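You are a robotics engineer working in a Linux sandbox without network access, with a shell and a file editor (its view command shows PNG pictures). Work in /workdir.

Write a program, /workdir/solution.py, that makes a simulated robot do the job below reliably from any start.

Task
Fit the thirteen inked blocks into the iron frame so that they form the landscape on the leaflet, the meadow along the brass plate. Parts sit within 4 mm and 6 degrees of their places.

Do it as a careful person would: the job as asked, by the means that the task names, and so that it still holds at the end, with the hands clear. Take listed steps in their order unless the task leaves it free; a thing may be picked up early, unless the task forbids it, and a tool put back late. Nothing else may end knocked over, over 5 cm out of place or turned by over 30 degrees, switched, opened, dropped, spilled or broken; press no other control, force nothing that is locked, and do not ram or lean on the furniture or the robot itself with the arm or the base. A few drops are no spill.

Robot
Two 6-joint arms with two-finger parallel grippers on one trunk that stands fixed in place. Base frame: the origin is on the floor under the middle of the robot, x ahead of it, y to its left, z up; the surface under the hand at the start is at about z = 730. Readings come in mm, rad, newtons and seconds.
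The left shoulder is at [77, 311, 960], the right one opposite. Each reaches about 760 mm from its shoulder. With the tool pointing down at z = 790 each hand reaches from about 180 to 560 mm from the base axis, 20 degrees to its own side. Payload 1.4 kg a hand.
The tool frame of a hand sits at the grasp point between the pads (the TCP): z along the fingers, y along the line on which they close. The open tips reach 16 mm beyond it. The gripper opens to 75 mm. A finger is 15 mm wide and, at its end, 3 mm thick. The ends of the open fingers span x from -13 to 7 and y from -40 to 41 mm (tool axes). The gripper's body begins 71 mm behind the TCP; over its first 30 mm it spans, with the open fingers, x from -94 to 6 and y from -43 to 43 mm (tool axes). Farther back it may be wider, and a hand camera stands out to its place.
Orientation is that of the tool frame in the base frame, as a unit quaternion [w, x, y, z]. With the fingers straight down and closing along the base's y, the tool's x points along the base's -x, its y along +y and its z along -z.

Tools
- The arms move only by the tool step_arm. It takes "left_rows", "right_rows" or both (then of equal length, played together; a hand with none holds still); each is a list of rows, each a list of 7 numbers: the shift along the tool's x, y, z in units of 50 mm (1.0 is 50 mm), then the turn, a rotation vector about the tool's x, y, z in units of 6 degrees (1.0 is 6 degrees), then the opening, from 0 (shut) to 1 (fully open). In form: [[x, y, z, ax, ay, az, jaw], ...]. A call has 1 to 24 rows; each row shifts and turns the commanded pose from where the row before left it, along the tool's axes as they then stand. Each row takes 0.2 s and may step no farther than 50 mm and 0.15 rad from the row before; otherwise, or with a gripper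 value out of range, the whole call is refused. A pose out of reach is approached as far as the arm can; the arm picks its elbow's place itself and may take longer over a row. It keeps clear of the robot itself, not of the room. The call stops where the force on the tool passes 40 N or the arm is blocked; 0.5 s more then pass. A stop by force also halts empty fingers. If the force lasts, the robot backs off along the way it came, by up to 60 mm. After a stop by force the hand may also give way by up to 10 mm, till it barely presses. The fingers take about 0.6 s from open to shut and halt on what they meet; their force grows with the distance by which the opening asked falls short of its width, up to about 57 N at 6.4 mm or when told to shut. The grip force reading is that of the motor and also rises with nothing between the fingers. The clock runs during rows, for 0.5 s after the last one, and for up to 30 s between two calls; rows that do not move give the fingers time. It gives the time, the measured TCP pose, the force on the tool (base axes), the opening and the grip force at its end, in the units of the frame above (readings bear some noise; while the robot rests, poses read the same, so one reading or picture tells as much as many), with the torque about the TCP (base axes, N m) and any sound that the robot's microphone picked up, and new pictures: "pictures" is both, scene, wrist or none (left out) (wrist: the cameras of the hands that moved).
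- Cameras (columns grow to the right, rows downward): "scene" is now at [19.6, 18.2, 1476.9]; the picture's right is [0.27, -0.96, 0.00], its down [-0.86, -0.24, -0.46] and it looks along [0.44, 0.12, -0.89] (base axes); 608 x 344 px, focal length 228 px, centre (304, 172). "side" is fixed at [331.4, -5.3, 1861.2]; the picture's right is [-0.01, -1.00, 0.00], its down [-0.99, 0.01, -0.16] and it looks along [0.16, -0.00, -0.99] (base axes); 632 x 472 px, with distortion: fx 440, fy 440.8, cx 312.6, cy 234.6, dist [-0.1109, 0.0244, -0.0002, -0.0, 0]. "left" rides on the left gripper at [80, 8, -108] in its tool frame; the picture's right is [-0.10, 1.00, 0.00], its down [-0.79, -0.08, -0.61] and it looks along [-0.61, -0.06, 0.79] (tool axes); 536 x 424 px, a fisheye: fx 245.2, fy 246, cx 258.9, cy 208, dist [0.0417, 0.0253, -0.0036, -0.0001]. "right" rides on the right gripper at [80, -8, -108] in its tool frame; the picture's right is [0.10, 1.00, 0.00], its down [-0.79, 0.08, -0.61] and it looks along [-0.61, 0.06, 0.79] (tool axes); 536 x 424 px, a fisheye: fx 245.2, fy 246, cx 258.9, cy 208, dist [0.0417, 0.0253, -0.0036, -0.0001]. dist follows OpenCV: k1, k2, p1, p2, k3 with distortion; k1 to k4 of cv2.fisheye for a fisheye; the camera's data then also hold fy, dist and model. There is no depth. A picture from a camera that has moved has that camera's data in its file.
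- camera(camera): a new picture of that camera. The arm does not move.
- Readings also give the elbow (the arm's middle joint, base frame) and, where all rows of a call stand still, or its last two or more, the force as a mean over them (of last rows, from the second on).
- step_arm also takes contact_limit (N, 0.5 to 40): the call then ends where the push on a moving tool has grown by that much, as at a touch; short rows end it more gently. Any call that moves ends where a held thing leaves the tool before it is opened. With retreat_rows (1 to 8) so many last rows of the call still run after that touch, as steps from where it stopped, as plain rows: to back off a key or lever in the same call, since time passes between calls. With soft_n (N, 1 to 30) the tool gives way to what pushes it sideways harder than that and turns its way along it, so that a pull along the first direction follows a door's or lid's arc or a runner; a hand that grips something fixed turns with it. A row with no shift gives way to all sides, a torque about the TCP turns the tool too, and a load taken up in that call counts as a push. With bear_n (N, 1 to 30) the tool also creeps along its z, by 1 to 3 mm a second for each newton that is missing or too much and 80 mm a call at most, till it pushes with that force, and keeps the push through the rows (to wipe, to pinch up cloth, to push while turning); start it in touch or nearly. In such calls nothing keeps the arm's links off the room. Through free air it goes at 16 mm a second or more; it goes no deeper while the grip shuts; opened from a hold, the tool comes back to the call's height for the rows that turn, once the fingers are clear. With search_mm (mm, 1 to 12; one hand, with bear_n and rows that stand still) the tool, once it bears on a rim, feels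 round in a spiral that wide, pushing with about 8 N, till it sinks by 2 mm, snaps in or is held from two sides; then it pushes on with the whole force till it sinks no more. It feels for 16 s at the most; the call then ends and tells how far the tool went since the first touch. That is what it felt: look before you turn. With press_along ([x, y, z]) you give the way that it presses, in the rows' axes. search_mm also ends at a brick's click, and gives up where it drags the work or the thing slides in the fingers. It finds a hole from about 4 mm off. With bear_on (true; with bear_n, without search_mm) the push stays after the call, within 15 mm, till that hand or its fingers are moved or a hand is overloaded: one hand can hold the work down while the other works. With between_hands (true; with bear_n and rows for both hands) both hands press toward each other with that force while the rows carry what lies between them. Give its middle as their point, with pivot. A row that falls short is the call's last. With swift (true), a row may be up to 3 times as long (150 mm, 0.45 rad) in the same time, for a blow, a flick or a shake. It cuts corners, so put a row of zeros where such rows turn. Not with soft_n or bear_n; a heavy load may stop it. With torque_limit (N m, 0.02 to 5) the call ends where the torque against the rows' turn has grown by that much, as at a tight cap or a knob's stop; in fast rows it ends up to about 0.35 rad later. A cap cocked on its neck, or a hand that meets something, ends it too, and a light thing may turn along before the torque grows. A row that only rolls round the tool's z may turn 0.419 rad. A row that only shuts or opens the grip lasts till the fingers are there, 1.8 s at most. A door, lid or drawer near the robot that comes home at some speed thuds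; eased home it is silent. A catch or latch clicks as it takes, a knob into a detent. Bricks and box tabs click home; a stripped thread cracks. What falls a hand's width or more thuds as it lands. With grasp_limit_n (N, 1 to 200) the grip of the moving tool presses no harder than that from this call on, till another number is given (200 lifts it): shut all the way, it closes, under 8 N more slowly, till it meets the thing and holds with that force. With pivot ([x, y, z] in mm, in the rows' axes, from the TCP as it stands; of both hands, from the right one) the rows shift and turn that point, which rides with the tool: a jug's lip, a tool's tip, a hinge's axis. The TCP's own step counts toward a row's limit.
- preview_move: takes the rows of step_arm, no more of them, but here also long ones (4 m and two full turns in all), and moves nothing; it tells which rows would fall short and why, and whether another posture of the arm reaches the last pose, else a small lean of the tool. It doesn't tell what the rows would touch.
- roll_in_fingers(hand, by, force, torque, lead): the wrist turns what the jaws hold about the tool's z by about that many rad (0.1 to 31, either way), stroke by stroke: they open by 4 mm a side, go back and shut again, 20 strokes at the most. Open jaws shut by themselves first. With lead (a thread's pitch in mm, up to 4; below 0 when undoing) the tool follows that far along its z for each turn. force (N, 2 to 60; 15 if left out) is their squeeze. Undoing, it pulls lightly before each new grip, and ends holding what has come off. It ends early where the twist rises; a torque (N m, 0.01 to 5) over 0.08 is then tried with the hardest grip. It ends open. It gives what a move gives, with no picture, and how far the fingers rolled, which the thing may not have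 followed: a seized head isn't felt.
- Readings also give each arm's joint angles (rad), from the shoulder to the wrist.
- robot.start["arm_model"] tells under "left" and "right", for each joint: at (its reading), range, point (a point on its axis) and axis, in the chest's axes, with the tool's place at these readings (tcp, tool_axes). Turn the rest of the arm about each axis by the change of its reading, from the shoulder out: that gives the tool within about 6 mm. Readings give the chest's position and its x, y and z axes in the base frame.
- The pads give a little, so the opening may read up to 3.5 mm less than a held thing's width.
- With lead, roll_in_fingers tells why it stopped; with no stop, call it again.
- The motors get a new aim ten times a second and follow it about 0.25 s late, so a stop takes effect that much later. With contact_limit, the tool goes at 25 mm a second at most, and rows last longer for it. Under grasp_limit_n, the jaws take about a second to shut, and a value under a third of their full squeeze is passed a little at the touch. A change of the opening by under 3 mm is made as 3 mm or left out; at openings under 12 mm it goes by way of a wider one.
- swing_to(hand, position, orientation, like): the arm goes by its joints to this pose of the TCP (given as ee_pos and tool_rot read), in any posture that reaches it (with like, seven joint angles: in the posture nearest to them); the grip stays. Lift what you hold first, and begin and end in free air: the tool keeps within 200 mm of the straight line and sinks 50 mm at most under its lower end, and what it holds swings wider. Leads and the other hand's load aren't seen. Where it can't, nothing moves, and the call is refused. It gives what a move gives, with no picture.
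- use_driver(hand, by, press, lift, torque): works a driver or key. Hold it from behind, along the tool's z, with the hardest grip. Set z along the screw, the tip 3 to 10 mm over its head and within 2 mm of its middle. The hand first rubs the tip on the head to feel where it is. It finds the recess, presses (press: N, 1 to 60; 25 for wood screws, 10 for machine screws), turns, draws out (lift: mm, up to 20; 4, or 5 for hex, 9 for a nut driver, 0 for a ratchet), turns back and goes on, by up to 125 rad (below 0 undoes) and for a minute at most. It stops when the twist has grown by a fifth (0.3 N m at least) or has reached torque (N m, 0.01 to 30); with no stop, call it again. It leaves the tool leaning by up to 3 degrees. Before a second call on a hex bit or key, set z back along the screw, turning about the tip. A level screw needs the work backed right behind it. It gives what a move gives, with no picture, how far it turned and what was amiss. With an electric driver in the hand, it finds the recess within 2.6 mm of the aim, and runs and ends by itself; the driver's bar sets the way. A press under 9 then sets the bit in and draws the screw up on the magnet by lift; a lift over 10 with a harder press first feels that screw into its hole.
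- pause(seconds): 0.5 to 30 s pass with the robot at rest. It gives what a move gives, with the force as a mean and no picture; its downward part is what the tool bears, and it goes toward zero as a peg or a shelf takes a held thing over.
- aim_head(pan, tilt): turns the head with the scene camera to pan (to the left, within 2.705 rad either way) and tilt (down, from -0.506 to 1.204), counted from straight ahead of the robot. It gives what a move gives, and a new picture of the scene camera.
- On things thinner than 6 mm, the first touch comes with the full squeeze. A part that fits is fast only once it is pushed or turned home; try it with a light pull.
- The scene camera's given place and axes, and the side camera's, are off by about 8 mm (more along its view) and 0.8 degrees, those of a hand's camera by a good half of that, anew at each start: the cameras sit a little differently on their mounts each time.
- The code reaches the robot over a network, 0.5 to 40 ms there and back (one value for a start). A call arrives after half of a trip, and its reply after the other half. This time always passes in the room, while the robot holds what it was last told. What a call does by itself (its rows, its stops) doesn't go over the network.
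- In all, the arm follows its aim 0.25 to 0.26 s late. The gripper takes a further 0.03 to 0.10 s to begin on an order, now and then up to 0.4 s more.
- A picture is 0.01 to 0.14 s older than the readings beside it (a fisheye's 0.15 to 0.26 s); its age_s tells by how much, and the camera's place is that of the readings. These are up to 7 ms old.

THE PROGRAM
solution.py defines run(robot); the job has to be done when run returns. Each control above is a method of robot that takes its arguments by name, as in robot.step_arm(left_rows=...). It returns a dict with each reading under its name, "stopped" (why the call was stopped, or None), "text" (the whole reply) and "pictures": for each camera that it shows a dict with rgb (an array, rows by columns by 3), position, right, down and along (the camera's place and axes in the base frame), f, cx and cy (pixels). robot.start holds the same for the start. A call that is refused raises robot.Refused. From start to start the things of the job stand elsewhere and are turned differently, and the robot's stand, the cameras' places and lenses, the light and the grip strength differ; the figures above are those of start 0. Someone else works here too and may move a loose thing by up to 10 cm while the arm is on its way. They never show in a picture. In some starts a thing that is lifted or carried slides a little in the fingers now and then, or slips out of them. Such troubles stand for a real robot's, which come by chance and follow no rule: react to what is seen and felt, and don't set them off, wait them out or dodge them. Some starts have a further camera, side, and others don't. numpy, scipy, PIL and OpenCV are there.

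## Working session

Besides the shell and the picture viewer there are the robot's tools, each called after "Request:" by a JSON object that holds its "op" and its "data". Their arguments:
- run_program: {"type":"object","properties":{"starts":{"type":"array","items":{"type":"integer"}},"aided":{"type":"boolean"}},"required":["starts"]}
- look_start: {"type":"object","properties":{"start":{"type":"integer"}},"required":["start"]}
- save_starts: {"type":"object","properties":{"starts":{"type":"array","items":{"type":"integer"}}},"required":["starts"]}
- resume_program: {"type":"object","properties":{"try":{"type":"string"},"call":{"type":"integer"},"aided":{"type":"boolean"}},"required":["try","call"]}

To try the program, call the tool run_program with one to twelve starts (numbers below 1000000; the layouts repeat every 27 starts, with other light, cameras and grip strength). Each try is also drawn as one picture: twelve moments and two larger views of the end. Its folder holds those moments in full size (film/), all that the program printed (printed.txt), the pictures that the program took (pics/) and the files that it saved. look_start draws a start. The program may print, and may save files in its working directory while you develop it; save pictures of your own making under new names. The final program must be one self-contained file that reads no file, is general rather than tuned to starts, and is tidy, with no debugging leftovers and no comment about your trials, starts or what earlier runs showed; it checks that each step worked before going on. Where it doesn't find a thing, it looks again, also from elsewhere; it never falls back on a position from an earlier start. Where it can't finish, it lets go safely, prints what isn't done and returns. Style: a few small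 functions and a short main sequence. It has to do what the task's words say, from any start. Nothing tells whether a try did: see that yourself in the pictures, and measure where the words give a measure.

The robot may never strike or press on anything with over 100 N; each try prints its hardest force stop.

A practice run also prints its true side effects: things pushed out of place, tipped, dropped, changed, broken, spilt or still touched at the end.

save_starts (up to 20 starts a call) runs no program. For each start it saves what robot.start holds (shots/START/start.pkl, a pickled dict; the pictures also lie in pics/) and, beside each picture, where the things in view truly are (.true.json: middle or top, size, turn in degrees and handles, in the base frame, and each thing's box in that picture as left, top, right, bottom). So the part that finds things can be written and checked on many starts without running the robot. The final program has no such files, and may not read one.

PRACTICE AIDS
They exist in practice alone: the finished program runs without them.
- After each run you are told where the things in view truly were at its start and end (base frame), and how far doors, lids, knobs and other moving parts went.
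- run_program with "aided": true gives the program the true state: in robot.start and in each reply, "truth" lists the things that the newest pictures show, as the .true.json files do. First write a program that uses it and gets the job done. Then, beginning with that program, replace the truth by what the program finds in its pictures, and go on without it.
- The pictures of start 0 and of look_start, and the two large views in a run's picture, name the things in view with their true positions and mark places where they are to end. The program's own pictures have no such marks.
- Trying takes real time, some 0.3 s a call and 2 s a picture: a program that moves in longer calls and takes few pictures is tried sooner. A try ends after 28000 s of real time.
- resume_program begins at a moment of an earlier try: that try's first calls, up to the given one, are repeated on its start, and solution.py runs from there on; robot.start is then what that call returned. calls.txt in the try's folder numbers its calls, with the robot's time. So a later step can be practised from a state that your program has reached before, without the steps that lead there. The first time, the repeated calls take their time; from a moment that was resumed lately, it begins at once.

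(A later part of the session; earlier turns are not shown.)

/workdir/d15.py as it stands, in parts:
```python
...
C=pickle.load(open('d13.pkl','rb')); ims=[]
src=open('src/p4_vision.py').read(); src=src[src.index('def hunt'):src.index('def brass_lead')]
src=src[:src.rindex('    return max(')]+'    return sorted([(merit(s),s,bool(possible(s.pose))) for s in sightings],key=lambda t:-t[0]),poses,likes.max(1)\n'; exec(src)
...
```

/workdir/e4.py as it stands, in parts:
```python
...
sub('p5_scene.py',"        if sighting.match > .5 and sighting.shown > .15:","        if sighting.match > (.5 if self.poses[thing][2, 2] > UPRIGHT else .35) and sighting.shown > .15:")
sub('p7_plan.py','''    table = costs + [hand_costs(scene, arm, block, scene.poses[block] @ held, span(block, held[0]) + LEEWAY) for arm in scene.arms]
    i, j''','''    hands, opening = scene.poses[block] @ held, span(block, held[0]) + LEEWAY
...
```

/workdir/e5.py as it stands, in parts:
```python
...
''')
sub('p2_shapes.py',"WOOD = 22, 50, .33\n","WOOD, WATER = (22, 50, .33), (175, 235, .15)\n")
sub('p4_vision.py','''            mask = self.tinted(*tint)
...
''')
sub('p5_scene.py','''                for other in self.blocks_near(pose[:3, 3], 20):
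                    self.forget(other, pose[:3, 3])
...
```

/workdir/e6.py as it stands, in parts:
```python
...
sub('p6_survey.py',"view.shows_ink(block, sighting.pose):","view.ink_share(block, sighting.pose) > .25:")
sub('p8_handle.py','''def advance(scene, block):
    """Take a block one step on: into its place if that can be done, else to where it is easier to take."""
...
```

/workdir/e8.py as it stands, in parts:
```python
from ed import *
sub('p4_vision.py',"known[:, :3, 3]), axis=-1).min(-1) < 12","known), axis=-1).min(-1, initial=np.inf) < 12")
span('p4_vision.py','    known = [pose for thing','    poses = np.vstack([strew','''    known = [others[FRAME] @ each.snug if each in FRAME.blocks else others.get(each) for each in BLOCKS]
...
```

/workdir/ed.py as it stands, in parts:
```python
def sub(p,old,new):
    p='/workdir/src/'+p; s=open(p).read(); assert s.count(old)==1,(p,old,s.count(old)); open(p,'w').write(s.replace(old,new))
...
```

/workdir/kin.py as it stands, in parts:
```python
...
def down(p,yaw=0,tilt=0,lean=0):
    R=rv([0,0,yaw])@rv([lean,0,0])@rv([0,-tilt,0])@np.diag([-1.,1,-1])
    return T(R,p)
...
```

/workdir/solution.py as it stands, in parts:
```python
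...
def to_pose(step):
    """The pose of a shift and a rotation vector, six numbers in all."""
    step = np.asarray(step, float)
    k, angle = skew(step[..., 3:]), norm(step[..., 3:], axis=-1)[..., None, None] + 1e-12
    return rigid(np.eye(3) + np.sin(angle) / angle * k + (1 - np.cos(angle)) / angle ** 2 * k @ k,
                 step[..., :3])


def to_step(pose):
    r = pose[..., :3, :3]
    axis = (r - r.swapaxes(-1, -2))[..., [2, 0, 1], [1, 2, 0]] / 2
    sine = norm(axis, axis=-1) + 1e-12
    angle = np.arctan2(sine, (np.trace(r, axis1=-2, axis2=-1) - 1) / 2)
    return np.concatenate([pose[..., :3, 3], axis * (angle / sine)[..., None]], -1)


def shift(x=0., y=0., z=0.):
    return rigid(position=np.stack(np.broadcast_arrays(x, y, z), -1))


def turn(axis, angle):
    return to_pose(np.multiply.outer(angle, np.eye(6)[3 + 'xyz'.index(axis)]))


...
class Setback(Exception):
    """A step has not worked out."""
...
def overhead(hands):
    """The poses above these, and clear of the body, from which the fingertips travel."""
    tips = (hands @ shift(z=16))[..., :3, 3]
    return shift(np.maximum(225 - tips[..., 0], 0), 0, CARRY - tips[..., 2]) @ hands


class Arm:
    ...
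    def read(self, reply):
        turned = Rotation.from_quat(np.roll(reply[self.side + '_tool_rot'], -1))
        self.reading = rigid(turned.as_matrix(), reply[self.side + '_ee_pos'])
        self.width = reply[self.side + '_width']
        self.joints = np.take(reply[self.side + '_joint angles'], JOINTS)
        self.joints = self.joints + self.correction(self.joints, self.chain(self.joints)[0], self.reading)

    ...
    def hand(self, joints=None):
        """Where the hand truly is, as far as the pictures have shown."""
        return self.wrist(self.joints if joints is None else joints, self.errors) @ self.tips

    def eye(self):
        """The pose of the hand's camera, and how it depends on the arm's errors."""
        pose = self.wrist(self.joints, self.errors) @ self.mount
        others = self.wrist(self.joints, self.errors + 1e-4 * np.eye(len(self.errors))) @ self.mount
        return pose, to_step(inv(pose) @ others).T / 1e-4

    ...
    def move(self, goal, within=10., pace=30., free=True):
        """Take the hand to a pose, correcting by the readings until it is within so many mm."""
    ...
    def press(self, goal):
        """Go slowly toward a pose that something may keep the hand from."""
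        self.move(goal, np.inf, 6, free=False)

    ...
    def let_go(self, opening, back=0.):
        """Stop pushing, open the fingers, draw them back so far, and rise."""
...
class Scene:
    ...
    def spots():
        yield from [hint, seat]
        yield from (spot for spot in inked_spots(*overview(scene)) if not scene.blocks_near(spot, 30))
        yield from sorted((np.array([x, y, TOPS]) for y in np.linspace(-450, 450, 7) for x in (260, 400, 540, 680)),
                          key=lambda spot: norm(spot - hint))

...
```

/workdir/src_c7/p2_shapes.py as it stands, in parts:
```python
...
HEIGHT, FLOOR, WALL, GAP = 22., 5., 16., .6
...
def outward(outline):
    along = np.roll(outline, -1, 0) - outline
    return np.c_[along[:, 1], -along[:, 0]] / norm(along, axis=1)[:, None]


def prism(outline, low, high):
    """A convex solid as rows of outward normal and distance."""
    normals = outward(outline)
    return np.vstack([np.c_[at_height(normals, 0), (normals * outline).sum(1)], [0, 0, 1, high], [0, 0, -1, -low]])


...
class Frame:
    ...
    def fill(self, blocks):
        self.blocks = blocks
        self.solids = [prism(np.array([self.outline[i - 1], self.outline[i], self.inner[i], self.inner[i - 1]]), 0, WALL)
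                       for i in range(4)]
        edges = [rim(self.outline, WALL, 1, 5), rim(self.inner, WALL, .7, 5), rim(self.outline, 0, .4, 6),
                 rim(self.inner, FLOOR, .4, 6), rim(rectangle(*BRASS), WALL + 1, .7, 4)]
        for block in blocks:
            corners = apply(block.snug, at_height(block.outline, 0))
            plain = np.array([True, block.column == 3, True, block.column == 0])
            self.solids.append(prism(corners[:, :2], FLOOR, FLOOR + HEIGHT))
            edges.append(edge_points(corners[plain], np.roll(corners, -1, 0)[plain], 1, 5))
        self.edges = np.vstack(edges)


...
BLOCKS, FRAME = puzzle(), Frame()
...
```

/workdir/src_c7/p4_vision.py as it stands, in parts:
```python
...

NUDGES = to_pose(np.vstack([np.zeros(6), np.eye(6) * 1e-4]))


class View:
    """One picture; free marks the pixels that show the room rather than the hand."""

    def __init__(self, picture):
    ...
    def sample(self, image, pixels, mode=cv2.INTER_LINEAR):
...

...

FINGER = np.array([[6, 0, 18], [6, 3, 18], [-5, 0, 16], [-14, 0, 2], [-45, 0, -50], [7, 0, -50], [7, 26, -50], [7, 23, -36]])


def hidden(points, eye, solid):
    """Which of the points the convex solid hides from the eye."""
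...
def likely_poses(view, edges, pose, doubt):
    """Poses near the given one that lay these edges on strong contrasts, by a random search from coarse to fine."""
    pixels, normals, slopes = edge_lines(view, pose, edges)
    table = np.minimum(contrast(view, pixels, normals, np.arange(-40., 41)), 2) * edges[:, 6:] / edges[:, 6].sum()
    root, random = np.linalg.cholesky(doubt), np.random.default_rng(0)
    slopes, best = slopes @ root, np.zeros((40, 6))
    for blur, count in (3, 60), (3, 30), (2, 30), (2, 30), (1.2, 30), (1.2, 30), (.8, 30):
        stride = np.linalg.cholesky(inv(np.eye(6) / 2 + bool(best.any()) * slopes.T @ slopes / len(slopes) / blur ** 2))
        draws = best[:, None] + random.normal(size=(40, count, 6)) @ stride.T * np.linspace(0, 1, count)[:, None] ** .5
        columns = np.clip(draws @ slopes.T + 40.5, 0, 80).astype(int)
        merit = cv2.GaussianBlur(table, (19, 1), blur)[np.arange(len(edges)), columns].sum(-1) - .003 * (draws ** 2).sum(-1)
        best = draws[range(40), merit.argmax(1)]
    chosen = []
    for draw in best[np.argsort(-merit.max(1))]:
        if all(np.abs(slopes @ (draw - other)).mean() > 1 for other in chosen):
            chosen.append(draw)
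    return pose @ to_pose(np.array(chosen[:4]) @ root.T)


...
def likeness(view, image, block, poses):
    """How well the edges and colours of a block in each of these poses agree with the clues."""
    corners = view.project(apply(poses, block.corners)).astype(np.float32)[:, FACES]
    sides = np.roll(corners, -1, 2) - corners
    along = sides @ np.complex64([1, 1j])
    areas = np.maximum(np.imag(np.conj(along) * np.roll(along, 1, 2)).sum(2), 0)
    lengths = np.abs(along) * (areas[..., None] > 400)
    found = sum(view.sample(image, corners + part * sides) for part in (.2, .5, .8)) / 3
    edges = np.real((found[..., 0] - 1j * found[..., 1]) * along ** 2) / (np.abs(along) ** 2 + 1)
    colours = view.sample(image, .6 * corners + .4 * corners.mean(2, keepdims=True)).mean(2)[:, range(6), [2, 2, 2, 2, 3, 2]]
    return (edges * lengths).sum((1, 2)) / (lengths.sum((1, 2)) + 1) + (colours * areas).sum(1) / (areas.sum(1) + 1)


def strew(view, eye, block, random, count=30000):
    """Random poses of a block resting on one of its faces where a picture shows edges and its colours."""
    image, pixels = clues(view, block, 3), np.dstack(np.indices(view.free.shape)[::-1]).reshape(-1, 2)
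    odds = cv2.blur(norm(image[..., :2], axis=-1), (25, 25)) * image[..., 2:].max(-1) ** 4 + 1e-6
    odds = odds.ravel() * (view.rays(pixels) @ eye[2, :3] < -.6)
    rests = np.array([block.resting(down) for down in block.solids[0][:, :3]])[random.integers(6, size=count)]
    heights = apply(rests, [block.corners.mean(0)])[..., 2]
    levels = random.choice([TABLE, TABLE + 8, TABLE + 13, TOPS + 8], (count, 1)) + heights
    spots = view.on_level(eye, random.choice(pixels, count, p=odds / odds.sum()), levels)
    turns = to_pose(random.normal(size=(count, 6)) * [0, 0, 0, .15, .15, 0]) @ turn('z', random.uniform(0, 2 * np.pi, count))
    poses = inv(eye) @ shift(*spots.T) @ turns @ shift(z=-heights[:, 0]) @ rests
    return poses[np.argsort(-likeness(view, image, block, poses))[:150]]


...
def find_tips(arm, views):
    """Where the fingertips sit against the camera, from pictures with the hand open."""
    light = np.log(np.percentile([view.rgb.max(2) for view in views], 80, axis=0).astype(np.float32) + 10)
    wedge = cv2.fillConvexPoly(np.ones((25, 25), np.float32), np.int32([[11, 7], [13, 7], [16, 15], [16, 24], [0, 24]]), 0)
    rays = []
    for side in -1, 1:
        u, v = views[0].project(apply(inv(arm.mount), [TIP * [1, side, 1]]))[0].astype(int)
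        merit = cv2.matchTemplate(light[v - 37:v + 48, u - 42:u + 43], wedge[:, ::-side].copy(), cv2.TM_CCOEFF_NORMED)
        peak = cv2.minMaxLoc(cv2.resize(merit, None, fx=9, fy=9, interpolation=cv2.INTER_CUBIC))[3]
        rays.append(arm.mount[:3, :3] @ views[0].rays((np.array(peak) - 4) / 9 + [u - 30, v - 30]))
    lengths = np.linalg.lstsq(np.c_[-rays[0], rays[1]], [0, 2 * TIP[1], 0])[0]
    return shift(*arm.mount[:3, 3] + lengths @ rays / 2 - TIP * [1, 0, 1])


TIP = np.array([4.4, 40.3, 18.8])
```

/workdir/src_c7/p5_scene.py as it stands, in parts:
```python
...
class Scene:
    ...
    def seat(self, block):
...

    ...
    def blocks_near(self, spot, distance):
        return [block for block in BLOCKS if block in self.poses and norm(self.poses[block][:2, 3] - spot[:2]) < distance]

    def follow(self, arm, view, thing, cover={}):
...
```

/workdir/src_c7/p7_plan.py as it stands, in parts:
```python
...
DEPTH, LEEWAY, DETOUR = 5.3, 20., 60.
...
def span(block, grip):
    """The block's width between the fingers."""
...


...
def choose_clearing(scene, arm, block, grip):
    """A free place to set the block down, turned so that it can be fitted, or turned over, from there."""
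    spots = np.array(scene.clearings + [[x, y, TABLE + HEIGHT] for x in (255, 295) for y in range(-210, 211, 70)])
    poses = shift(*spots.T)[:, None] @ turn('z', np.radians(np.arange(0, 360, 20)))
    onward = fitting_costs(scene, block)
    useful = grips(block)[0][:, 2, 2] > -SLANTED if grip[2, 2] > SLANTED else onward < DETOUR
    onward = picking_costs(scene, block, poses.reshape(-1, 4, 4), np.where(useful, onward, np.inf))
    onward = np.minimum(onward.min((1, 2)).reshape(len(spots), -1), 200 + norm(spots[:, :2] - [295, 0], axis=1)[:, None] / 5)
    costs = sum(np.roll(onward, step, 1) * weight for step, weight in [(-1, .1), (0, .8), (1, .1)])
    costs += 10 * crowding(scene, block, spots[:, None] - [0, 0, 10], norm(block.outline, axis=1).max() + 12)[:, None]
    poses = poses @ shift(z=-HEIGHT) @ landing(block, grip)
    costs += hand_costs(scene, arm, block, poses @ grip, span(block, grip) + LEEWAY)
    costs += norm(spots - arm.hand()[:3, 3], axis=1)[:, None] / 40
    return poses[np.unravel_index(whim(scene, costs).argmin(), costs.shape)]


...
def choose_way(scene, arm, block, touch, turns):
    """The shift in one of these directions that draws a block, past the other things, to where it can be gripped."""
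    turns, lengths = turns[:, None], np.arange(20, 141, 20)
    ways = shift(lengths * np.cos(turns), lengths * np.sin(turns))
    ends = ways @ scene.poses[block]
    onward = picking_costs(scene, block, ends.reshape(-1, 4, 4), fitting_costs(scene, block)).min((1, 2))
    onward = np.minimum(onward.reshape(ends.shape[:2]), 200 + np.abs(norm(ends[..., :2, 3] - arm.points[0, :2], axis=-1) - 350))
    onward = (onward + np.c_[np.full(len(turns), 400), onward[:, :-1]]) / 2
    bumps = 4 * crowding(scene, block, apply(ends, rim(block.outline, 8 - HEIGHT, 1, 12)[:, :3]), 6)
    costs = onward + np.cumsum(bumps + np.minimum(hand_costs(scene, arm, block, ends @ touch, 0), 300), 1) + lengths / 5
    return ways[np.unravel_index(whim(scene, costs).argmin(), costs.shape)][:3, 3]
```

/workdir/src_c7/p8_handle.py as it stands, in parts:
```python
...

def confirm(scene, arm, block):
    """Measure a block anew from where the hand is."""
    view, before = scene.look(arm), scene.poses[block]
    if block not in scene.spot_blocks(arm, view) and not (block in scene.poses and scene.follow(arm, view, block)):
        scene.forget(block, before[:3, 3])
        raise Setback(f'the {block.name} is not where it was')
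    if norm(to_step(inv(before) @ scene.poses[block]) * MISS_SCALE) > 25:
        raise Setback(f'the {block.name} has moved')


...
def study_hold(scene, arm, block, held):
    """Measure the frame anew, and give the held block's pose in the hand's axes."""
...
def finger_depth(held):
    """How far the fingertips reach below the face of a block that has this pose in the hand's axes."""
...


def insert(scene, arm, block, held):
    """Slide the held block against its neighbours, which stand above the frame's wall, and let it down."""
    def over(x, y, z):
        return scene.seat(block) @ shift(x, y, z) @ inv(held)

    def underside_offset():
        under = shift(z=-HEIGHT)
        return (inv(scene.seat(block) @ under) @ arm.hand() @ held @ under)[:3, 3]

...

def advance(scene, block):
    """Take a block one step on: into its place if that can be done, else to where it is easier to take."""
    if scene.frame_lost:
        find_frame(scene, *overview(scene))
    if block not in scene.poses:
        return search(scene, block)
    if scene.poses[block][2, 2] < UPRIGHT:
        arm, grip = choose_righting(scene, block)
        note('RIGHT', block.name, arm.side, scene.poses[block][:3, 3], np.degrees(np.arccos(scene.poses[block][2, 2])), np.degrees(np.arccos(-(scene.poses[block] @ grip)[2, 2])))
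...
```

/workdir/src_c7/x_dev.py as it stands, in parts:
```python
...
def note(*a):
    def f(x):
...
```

```bash
cd /workdir && cat > /tmp/tidy.py <<'EOF'
from ed import *
sub('p2_shapes.py', """        self.solids = [prism(np.array([self.outline[i - 1], self.outline[i], self.inner[i], self.inner[i - 1]]), 0, WALL)
                       for i in range(4)]
""", """        walls = [[self.outline[i - 1], self.outline[i], self.inner[i], self.inner[i - 1]] for i in range(4)]
        self.solids = [prism(np.array(wall), 0, WALL) for wall in walls]
""")
sub('p4_vision.py', """FINGER = np.array([[6, 0, 18], [6, 3, 18], [-5, 0, 16], [-14, 0, 2], [-45, 0, -50], [7, 0, -50], [7, 26, -50], [7, 23, -36]])


""", "")
s = open('src/p4_vision.py').read()
s = s.replace("""

TIP = np.array([4.4, 40.3, 18.8])
""", "")
open('src/p4_vision.py', 'w').write(s)
sub('p4_vision.py', """NUDGES = to_pose(np.vstack([np.zeros(6), np.eye(6) * 1e-4]))
""", """NUDGES = to_pose(np.vstack([np.zeros(6), np.eye(6) * 1e-4]))
# In the hand's axes: the corners of a shut finger, and the outer corner of an open fingertip.
FINGER = np.array([[6, 0, 18], [6, 3, 18], [-5, 0, 16], [-14, 0, 2],
                   [-45, 0, -50], [7, 0, -50], [7, 26, -50], [7, 23, -36]])
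TIP = np.array([4.4, 40.3, 18.8])
""")
sub('p4_vision.py', """        merit = cv2.GaussianBlur(table, (19, 1), blur)[np.arange(len(edges)), columns].sum(-1) - .003 * (draws ** 2).sum(-1)
""", """        merit = cv2.GaussianBlur(table, (19, 1), blur)[np.arange(len(edges)), columns].sum(-1)
        merit = merit - .003 * (draws ** 2).sum(-1)
""")
sub('p4_vision.py', """    colours = view.sample(image, .6 * corners + .4 * corners.mean(2, keepdims=True)).mean(2)[:, range(6), [2, 2, 2, 2, 3, 2]]
""", """    inside = .6 * corners + .4 * corners.mean(2, keepdims=True)
    colours = view.sample(image, inside).mean(2)[:, range(6), [2, 2, 2, 2, 3, 2]]
""")
sub('p4_vision.py', """    turns = to_pose(random.normal(size=(count, 6)) * [0, 0, 0, .15, .15, 0]) @ turn('z', random.uniform(0, 2 * np.pi, count))
    poses = inv(eye) @ shift(*spots.T) @ turns @ shift(z=-heights[:, 0]) @ rests
""", """    leans = to_pose(random.normal(size=(count, 6)) * [0, 0, 0, .15, .15, 0])
    turns = leans @ turn('z', random.uniform(0, 2 * np.pi, count))
    poses = inv(eye) @ shift(*spots.T) @ turns @ shift(z=-heights[:, 0]) @ rests
""")
sub('p4_vision.py', """    wedge = cv2.fillConvexPoly(np.ones((25, 25), np.float32), np.int32([[11, 7], [13, 7], [16, 15], [16, 24], [0, 24]]), 0)
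    rays = []
""", """    shape = np.int32([[11, 7], [13, 7], [16, 15], [16, 24], [0, 24]])
    wedge, rays = cv2.fillConvexPoly(np.ones((25, 25), np.float32), shape, 0), []
""")
sub('p5_scene.py', """        return [block for block in BLOCKS if block in self.poses and norm(self.poses[block][:2, 3] - spot[:2]) < distance]
""", """        loose = [block for block in BLOCKS if block in self.poses]
        return [block for block in loose if norm(self.poses[block][:2, 3] - spot[:2]) < distance]
""")
sub('p7_plan.py', """    onward = np.minimum(onward.min((1, 2)).reshape(len(spots), -1), 200 + norm(spots[:, :2] - [295, 0], axis=1)[:, None] / 5)
""", """    remote = norm(spots[:, :2] - [295, 0], axis=1)[:, None]
    onward = np.minimum(onward.min((1, 2)).reshape(len(spots), -1), 200 + remote / 5)
""")
sub('p7_plan.py', """    onward = np.minimum(onward.reshape(ends.shape[:2]), 200 + np.abs(norm(ends[..., :2, 3] - arm.points[0, :2], axis=-1) - 350))
""", """    reach = norm(ends[..., :2, 3] - arm.points[0, :2], axis=-1)
    onward = np.minimum(onward.reshape(ends.shape[:2]), 200 + np.abs(reach - 350))
""")
span('p8_handle.py', 'def insert(', 'def advance(', '''def over_seat(scene, block, held, x, y, z):
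    """The hand pose that puts the held block so far off its place, along the frame's axes."""
    return scene.seat(block) @ shift(x, y, z) @ inv(held)


def push_home(scene, arm, block, held, low):
    """Push the held block into its corner, harder each time; gives the hold and whether it is there."""
    for vigour in 1, 1.5, 1.8:
        for push in PUSHES * vigour:
            arm.press(over_seat(scene, block, held, *push, low))
        held, under = study_hold(scene, arm, block, held), shift(z=-HEIGHT)
        x, y, z = (inv(scene.seat(block) @ under) @ arm.hand() @ held @ under)[:3, 3]
        note('seen', to_step(inv(scene.seat(block)) @ arm.hand() @ held))
        if x > 4 or y < -4.5 or z > GUIDED:
            break
        on_wall = z > max(WALL - FLOOR - 1, low + 5)
        if max(-x, y) < 2 * vigour and not on_wall:
            return held, True
    return held, False


def insert(scene, arm, block, held):
    """Slide the held block against its neighbours, which stand above the frame's wall, and let it down."""
    slope = outward(block.outline)[0]
    clear = -6, 6 * (slope[0] - 1) / slope[1]
    if block.column < 3:
        early = PUSHES if block.row else [(8, clear[1])]
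    else:
        early = [(-5, -9)] if block.row == 3 else []
    arm.move(overhead(over_seat(scene, block, held, *clear, 0)))
    held = study_hold(scene, arm, block, held)
    for level in GUIDED, GUIDED - 4:
        arm.move(over_seat(scene, block, held, *clear, HEIGHT + 8), 3, 12)
        held = study_hold(scene, arm, block, held)
        note('near', to_step(inv(scene.seat(block)) @ arm.hand() @ held), finger_depth(held))
        if not 1 < finger_depth(held) < 11:
            raise Setback(f'the {block.name} sits badly in the fingers')
        arm.move(over_seat(scene, block, held, *clear, level), (3, 3, 2), 8)
        for push in early:
            arm.press(over_seat(scene, block, held, *push, level))
        low = finger_depth(held) - (2 if block.column < 3 else 4)
        x, y = np.clip([clear, *early][-1], [-6, -4], [5, 12])
        arm.press(over_seat(scene, block, held, x, y, low - 3 * bool(len(early))))
        held, home = push_home(scene, arm, block, held, low)
        if home:
            return arm.let_go(block.width + LEEWAY)
    raise Setback(f'the {block.name} does not go in')


''')
sub('p8_handle.py', 'def confirm(', '''# Pushes toward the corner by the brass plate's right end, and the height at which neighbours guide a block.
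PUSHES, GUIDED = np.array([(8, 3), (3, -10), (8, -6)]), (WALL - FLOOR + HEIGHT) / 2


def confirm(''')
EOF
PYTHONPATH=. python3 /tmp/tidy.py && ./final.sh && awk 'length>120 {print FILENAME": "FNR": "length}' solution.py; python3 -c "import solution; print('ok')"; python3 -m pyflakes solution.py 2>&1 | head; wc -l solution.py; diff <(cat src_c7/p[0-9]_*.py) <(cat src/p[0-9]_*.py) | head -120; grep -n "note\|truth\|open(" solution.py
```

```text
ok
python3.13: No module named pyflakes
1478 solution.py
174,175c174,175
<         self.solids = [prism(np.array([self.outline[i - 1], self.outline[i], self.inner[i], self.inner[i - 1]]), 0, WALL)
<                        for i in range(4)]
---
>         walls = [[self.outline[i - 1], self.outline[i], self.inner[i], self.inner[i - 1]] for i in range(4)]
>         self.solids = [prism(np.array(wall), 0, WALL) for wall in walls]
437a438,441
> # In the hand's axes: the corners of a shut finger, and the outer corner of an open fingertip.
> FINGER = np.array([[6, 0, 18], [6, 3, 18], [-5, 0, 16], [-14, 0, 2],
>                    [-45, 0, -50], [7, 0, -50], [7, 26, -50], [7, 23, -36]])
> TIP = np.array([4.4, 40.3, 18.8])
525,527d528
< FINGER = np.array([[6, 0, 18], [6, 3, 18], [-5, 0, 16], [-14, 0, 2], [-45, 0, -50], [7, 0, -50], [7, 26, -50], [7, 23, -36]])
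< 
< 
648c649,650
<         merit = cv2.GaussianBlur(table, (19, 1), blur)[np.arange(len(edges)), columns].sum(-1) - .003 * (draws ** 2).sum(-1)
---
>         merit = cv2.GaussianBlur(table, (19, 1), blur)[np.arange(len(edges)), columns].sum(-1)
>         merit = merit - .003 * (draws ** 2).sum(-1)
687c689,690
<     colours = view.sample(image, .6 * corners + .4 * corners.mean(2, keepdims=True)).mean(2)[:, range(6), [2, 2, 2, 2, 3, 2]]
---
>     inside = .6 * corners + .4 * corners.mean(2, keepdims=True)
>     colours = view.sample(image, inside).mean(2)[:, range(6), [2, 2, 2, 2, 3, 2]]
700c703,704
<     turns = to_pose(random.normal(size=(count, 6)) * [0, 0, 0, .15, .15, 0]) @ turn('z', random.uniform(0, 2 * np.pi, count))
---
>     leans = to_pose(random.normal(size=(count, 6)) * [0, 0, 0, .15, .15, 0])
>     turns = leans @ turn('z', random.uniform(0, 2 * np.pi, count))
772,773c776,777
<     wedge = cv2.fillConvexPoly(np.ones((25, 25), np.float32), np.int32([[11, 7], [13, 7], [16, 15], [16, 24], [0, 24]]), 0)
<     rays = []
---
>     shape = np.int32([[11, 7], [13, 7], [16, 15], [16, 24], [0, 24]])
>     wedge, rays = cv2.fillConvexPoly(np.ones((25, 25), np.float32), shape, 0), []
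783,785d786
< TIP = np.array([4.4, 40.3, 18.8])
< 
< 
895c896,897
<         return [block for block in BLOCKS if block in self.poses and norm(self.poses[block][:2, 3] - spot[:2]) < distance]
---
>         loose = [block for block in BLOCKS if block in self.poses]
>         return [block for block in loose if norm(self.poses[block][:2, 3] - spot[:2]) < distance]
1161c1163,1164
<     onward = np.minimum(onward.min((1, 2)).reshape(len(spots), -1), 200 + norm(spots[:, :2] - [295, 0], axis=1)[:, None] / 5)
---
>     remote = norm(spots[:, :2] - [295, 0], axis=1)[:, None]
>     onward = np.minimum(onward.min((1, 2)).reshape(len(spots), -1), 200 + remote / 5)
1198c1201,1202
<     onward = np.minimum(onward.reshape(ends.shape[:2]), 200 + np.abs(norm(ends[..., :2, 3] - arm.points[0, :2], axis=-1) - 350))
---
>     reach = norm(ends[..., :2, 3] - arm.points[0, :2], axis=-1)
>     onward = np.minimum(onward.reshape(ends.shape[:2]), 200 + np.abs(reach - 350))
1205a1210,1213
> # Pushes toward the corner by the brass plate's right end, and the height at which neighbours guide a block.
> PUSHES, GUIDED = np.array([(8, 3), (3, -10), (8, -6)]), (WALL - FLOOR + HEIGHT) / 2
> 
> 
1316,1319c1324,1342
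< def insert(scene, arm, block, held):
<     """Slide the held block against its neighbours, which stand above the frame's wall, and let it down."""
<     def over(x, y, z):
<         return scene.seat(block) @ shift(x, y, z) @ inv(held)
---
> def over_seat(scene, block, held, x, y, z):
>     """The hand pose that puts the held block so far off its place, along the frame's axes."""
>     return scene.seat(block) @ shift(x, y, z) @ inv(held)
> 
> 
> def push_home(scene, arm, block, held, low):
>     """Push the held block into its corner, harder each time; gives the hold and whether it is there."""
>     for vigour in 1, 1.5, 1.8:
>         for push in PUSHES * vigour:
>             arm.press(over_seat(scene, block, held, *push, low))
>         held, under = study_hold(scene, arm, block, held), shift(z=-HEIGHT)
>         x, y, z = (inv(scene.seat(block) @ under) @ arm.hand() @ held @ under)[:3, 3]
>         note('seen', to_step(inv(scene.seat(block)) @ arm.hand() @ held))
>         if x > 4 or y < -4.5 or z > GUIDED:
>             break
>         on_wall = z > max(WALL - FLOOR - 1, low + 5)
>         if max(-x, y) < 2 * vigour and not on_wall:
>             return held, True
>     return held, False
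1321,1323d1343
<     def underside_offset():
<         under = shift(z=-HEIGHT)
<         return (inv(scene.seat(block) @ under) @ arm.hand() @ held @ under)[:3, 3]
1325,1326c1345,1348
<     slope, middle = outward(block.outline)[0], (WALL - FLOOR + HEIGHT) / 2
<     clear, pushes = (-6, 6 * (slope[0] - 1) / slope[1]), np.array([(8, 3), (3, -10), (8, -6)])
---
> def insert(scene, arm, block, held):
>     """Slide the held block against its neighbours, which stand above the frame's wall, and let it down."""
>     slope = outward(block.outline)[0]
>     clear = -6, 6 * (slope[0] - 1) / slope[1]
1328c1350
<         early = pushes if block.row else [(8, clear[1])]
---
>         early = PUSHES if block.row else [(8, clear[1])]
1331c1353
<     arm.move(overhead(over(*clear, 0)))
---
>     arm.move(overhead(over_seat(scene, block, held, *clear, 0)))
1333,1334c1355,1356
<     for level in middle, middle - 4:
<         arm.move(over(*clear, HEIGHT + 8), 3, 12)
---
>     for level in GUIDED, GUIDED - 4:
>         arm.move(over_seat(scene, block, held, *clear, HEIGHT + 8), 3, 12)
1339,1340c1361
<         arm.move(over(*clear, level), (3, 3, 2), 8)
<         note('mid', to_step(inv(scene.seat(block)) @ arm.hand() @ held))
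---
>         arm.move(over_seat(scene, block, held, *clear, level), (3, 3, 2), 8)
1342,1343c1363
<             arm.press(over(*push, level))
<         note('early', to_step(inv(scene.seat(block)) @ arm.hand() @ held))
---
```

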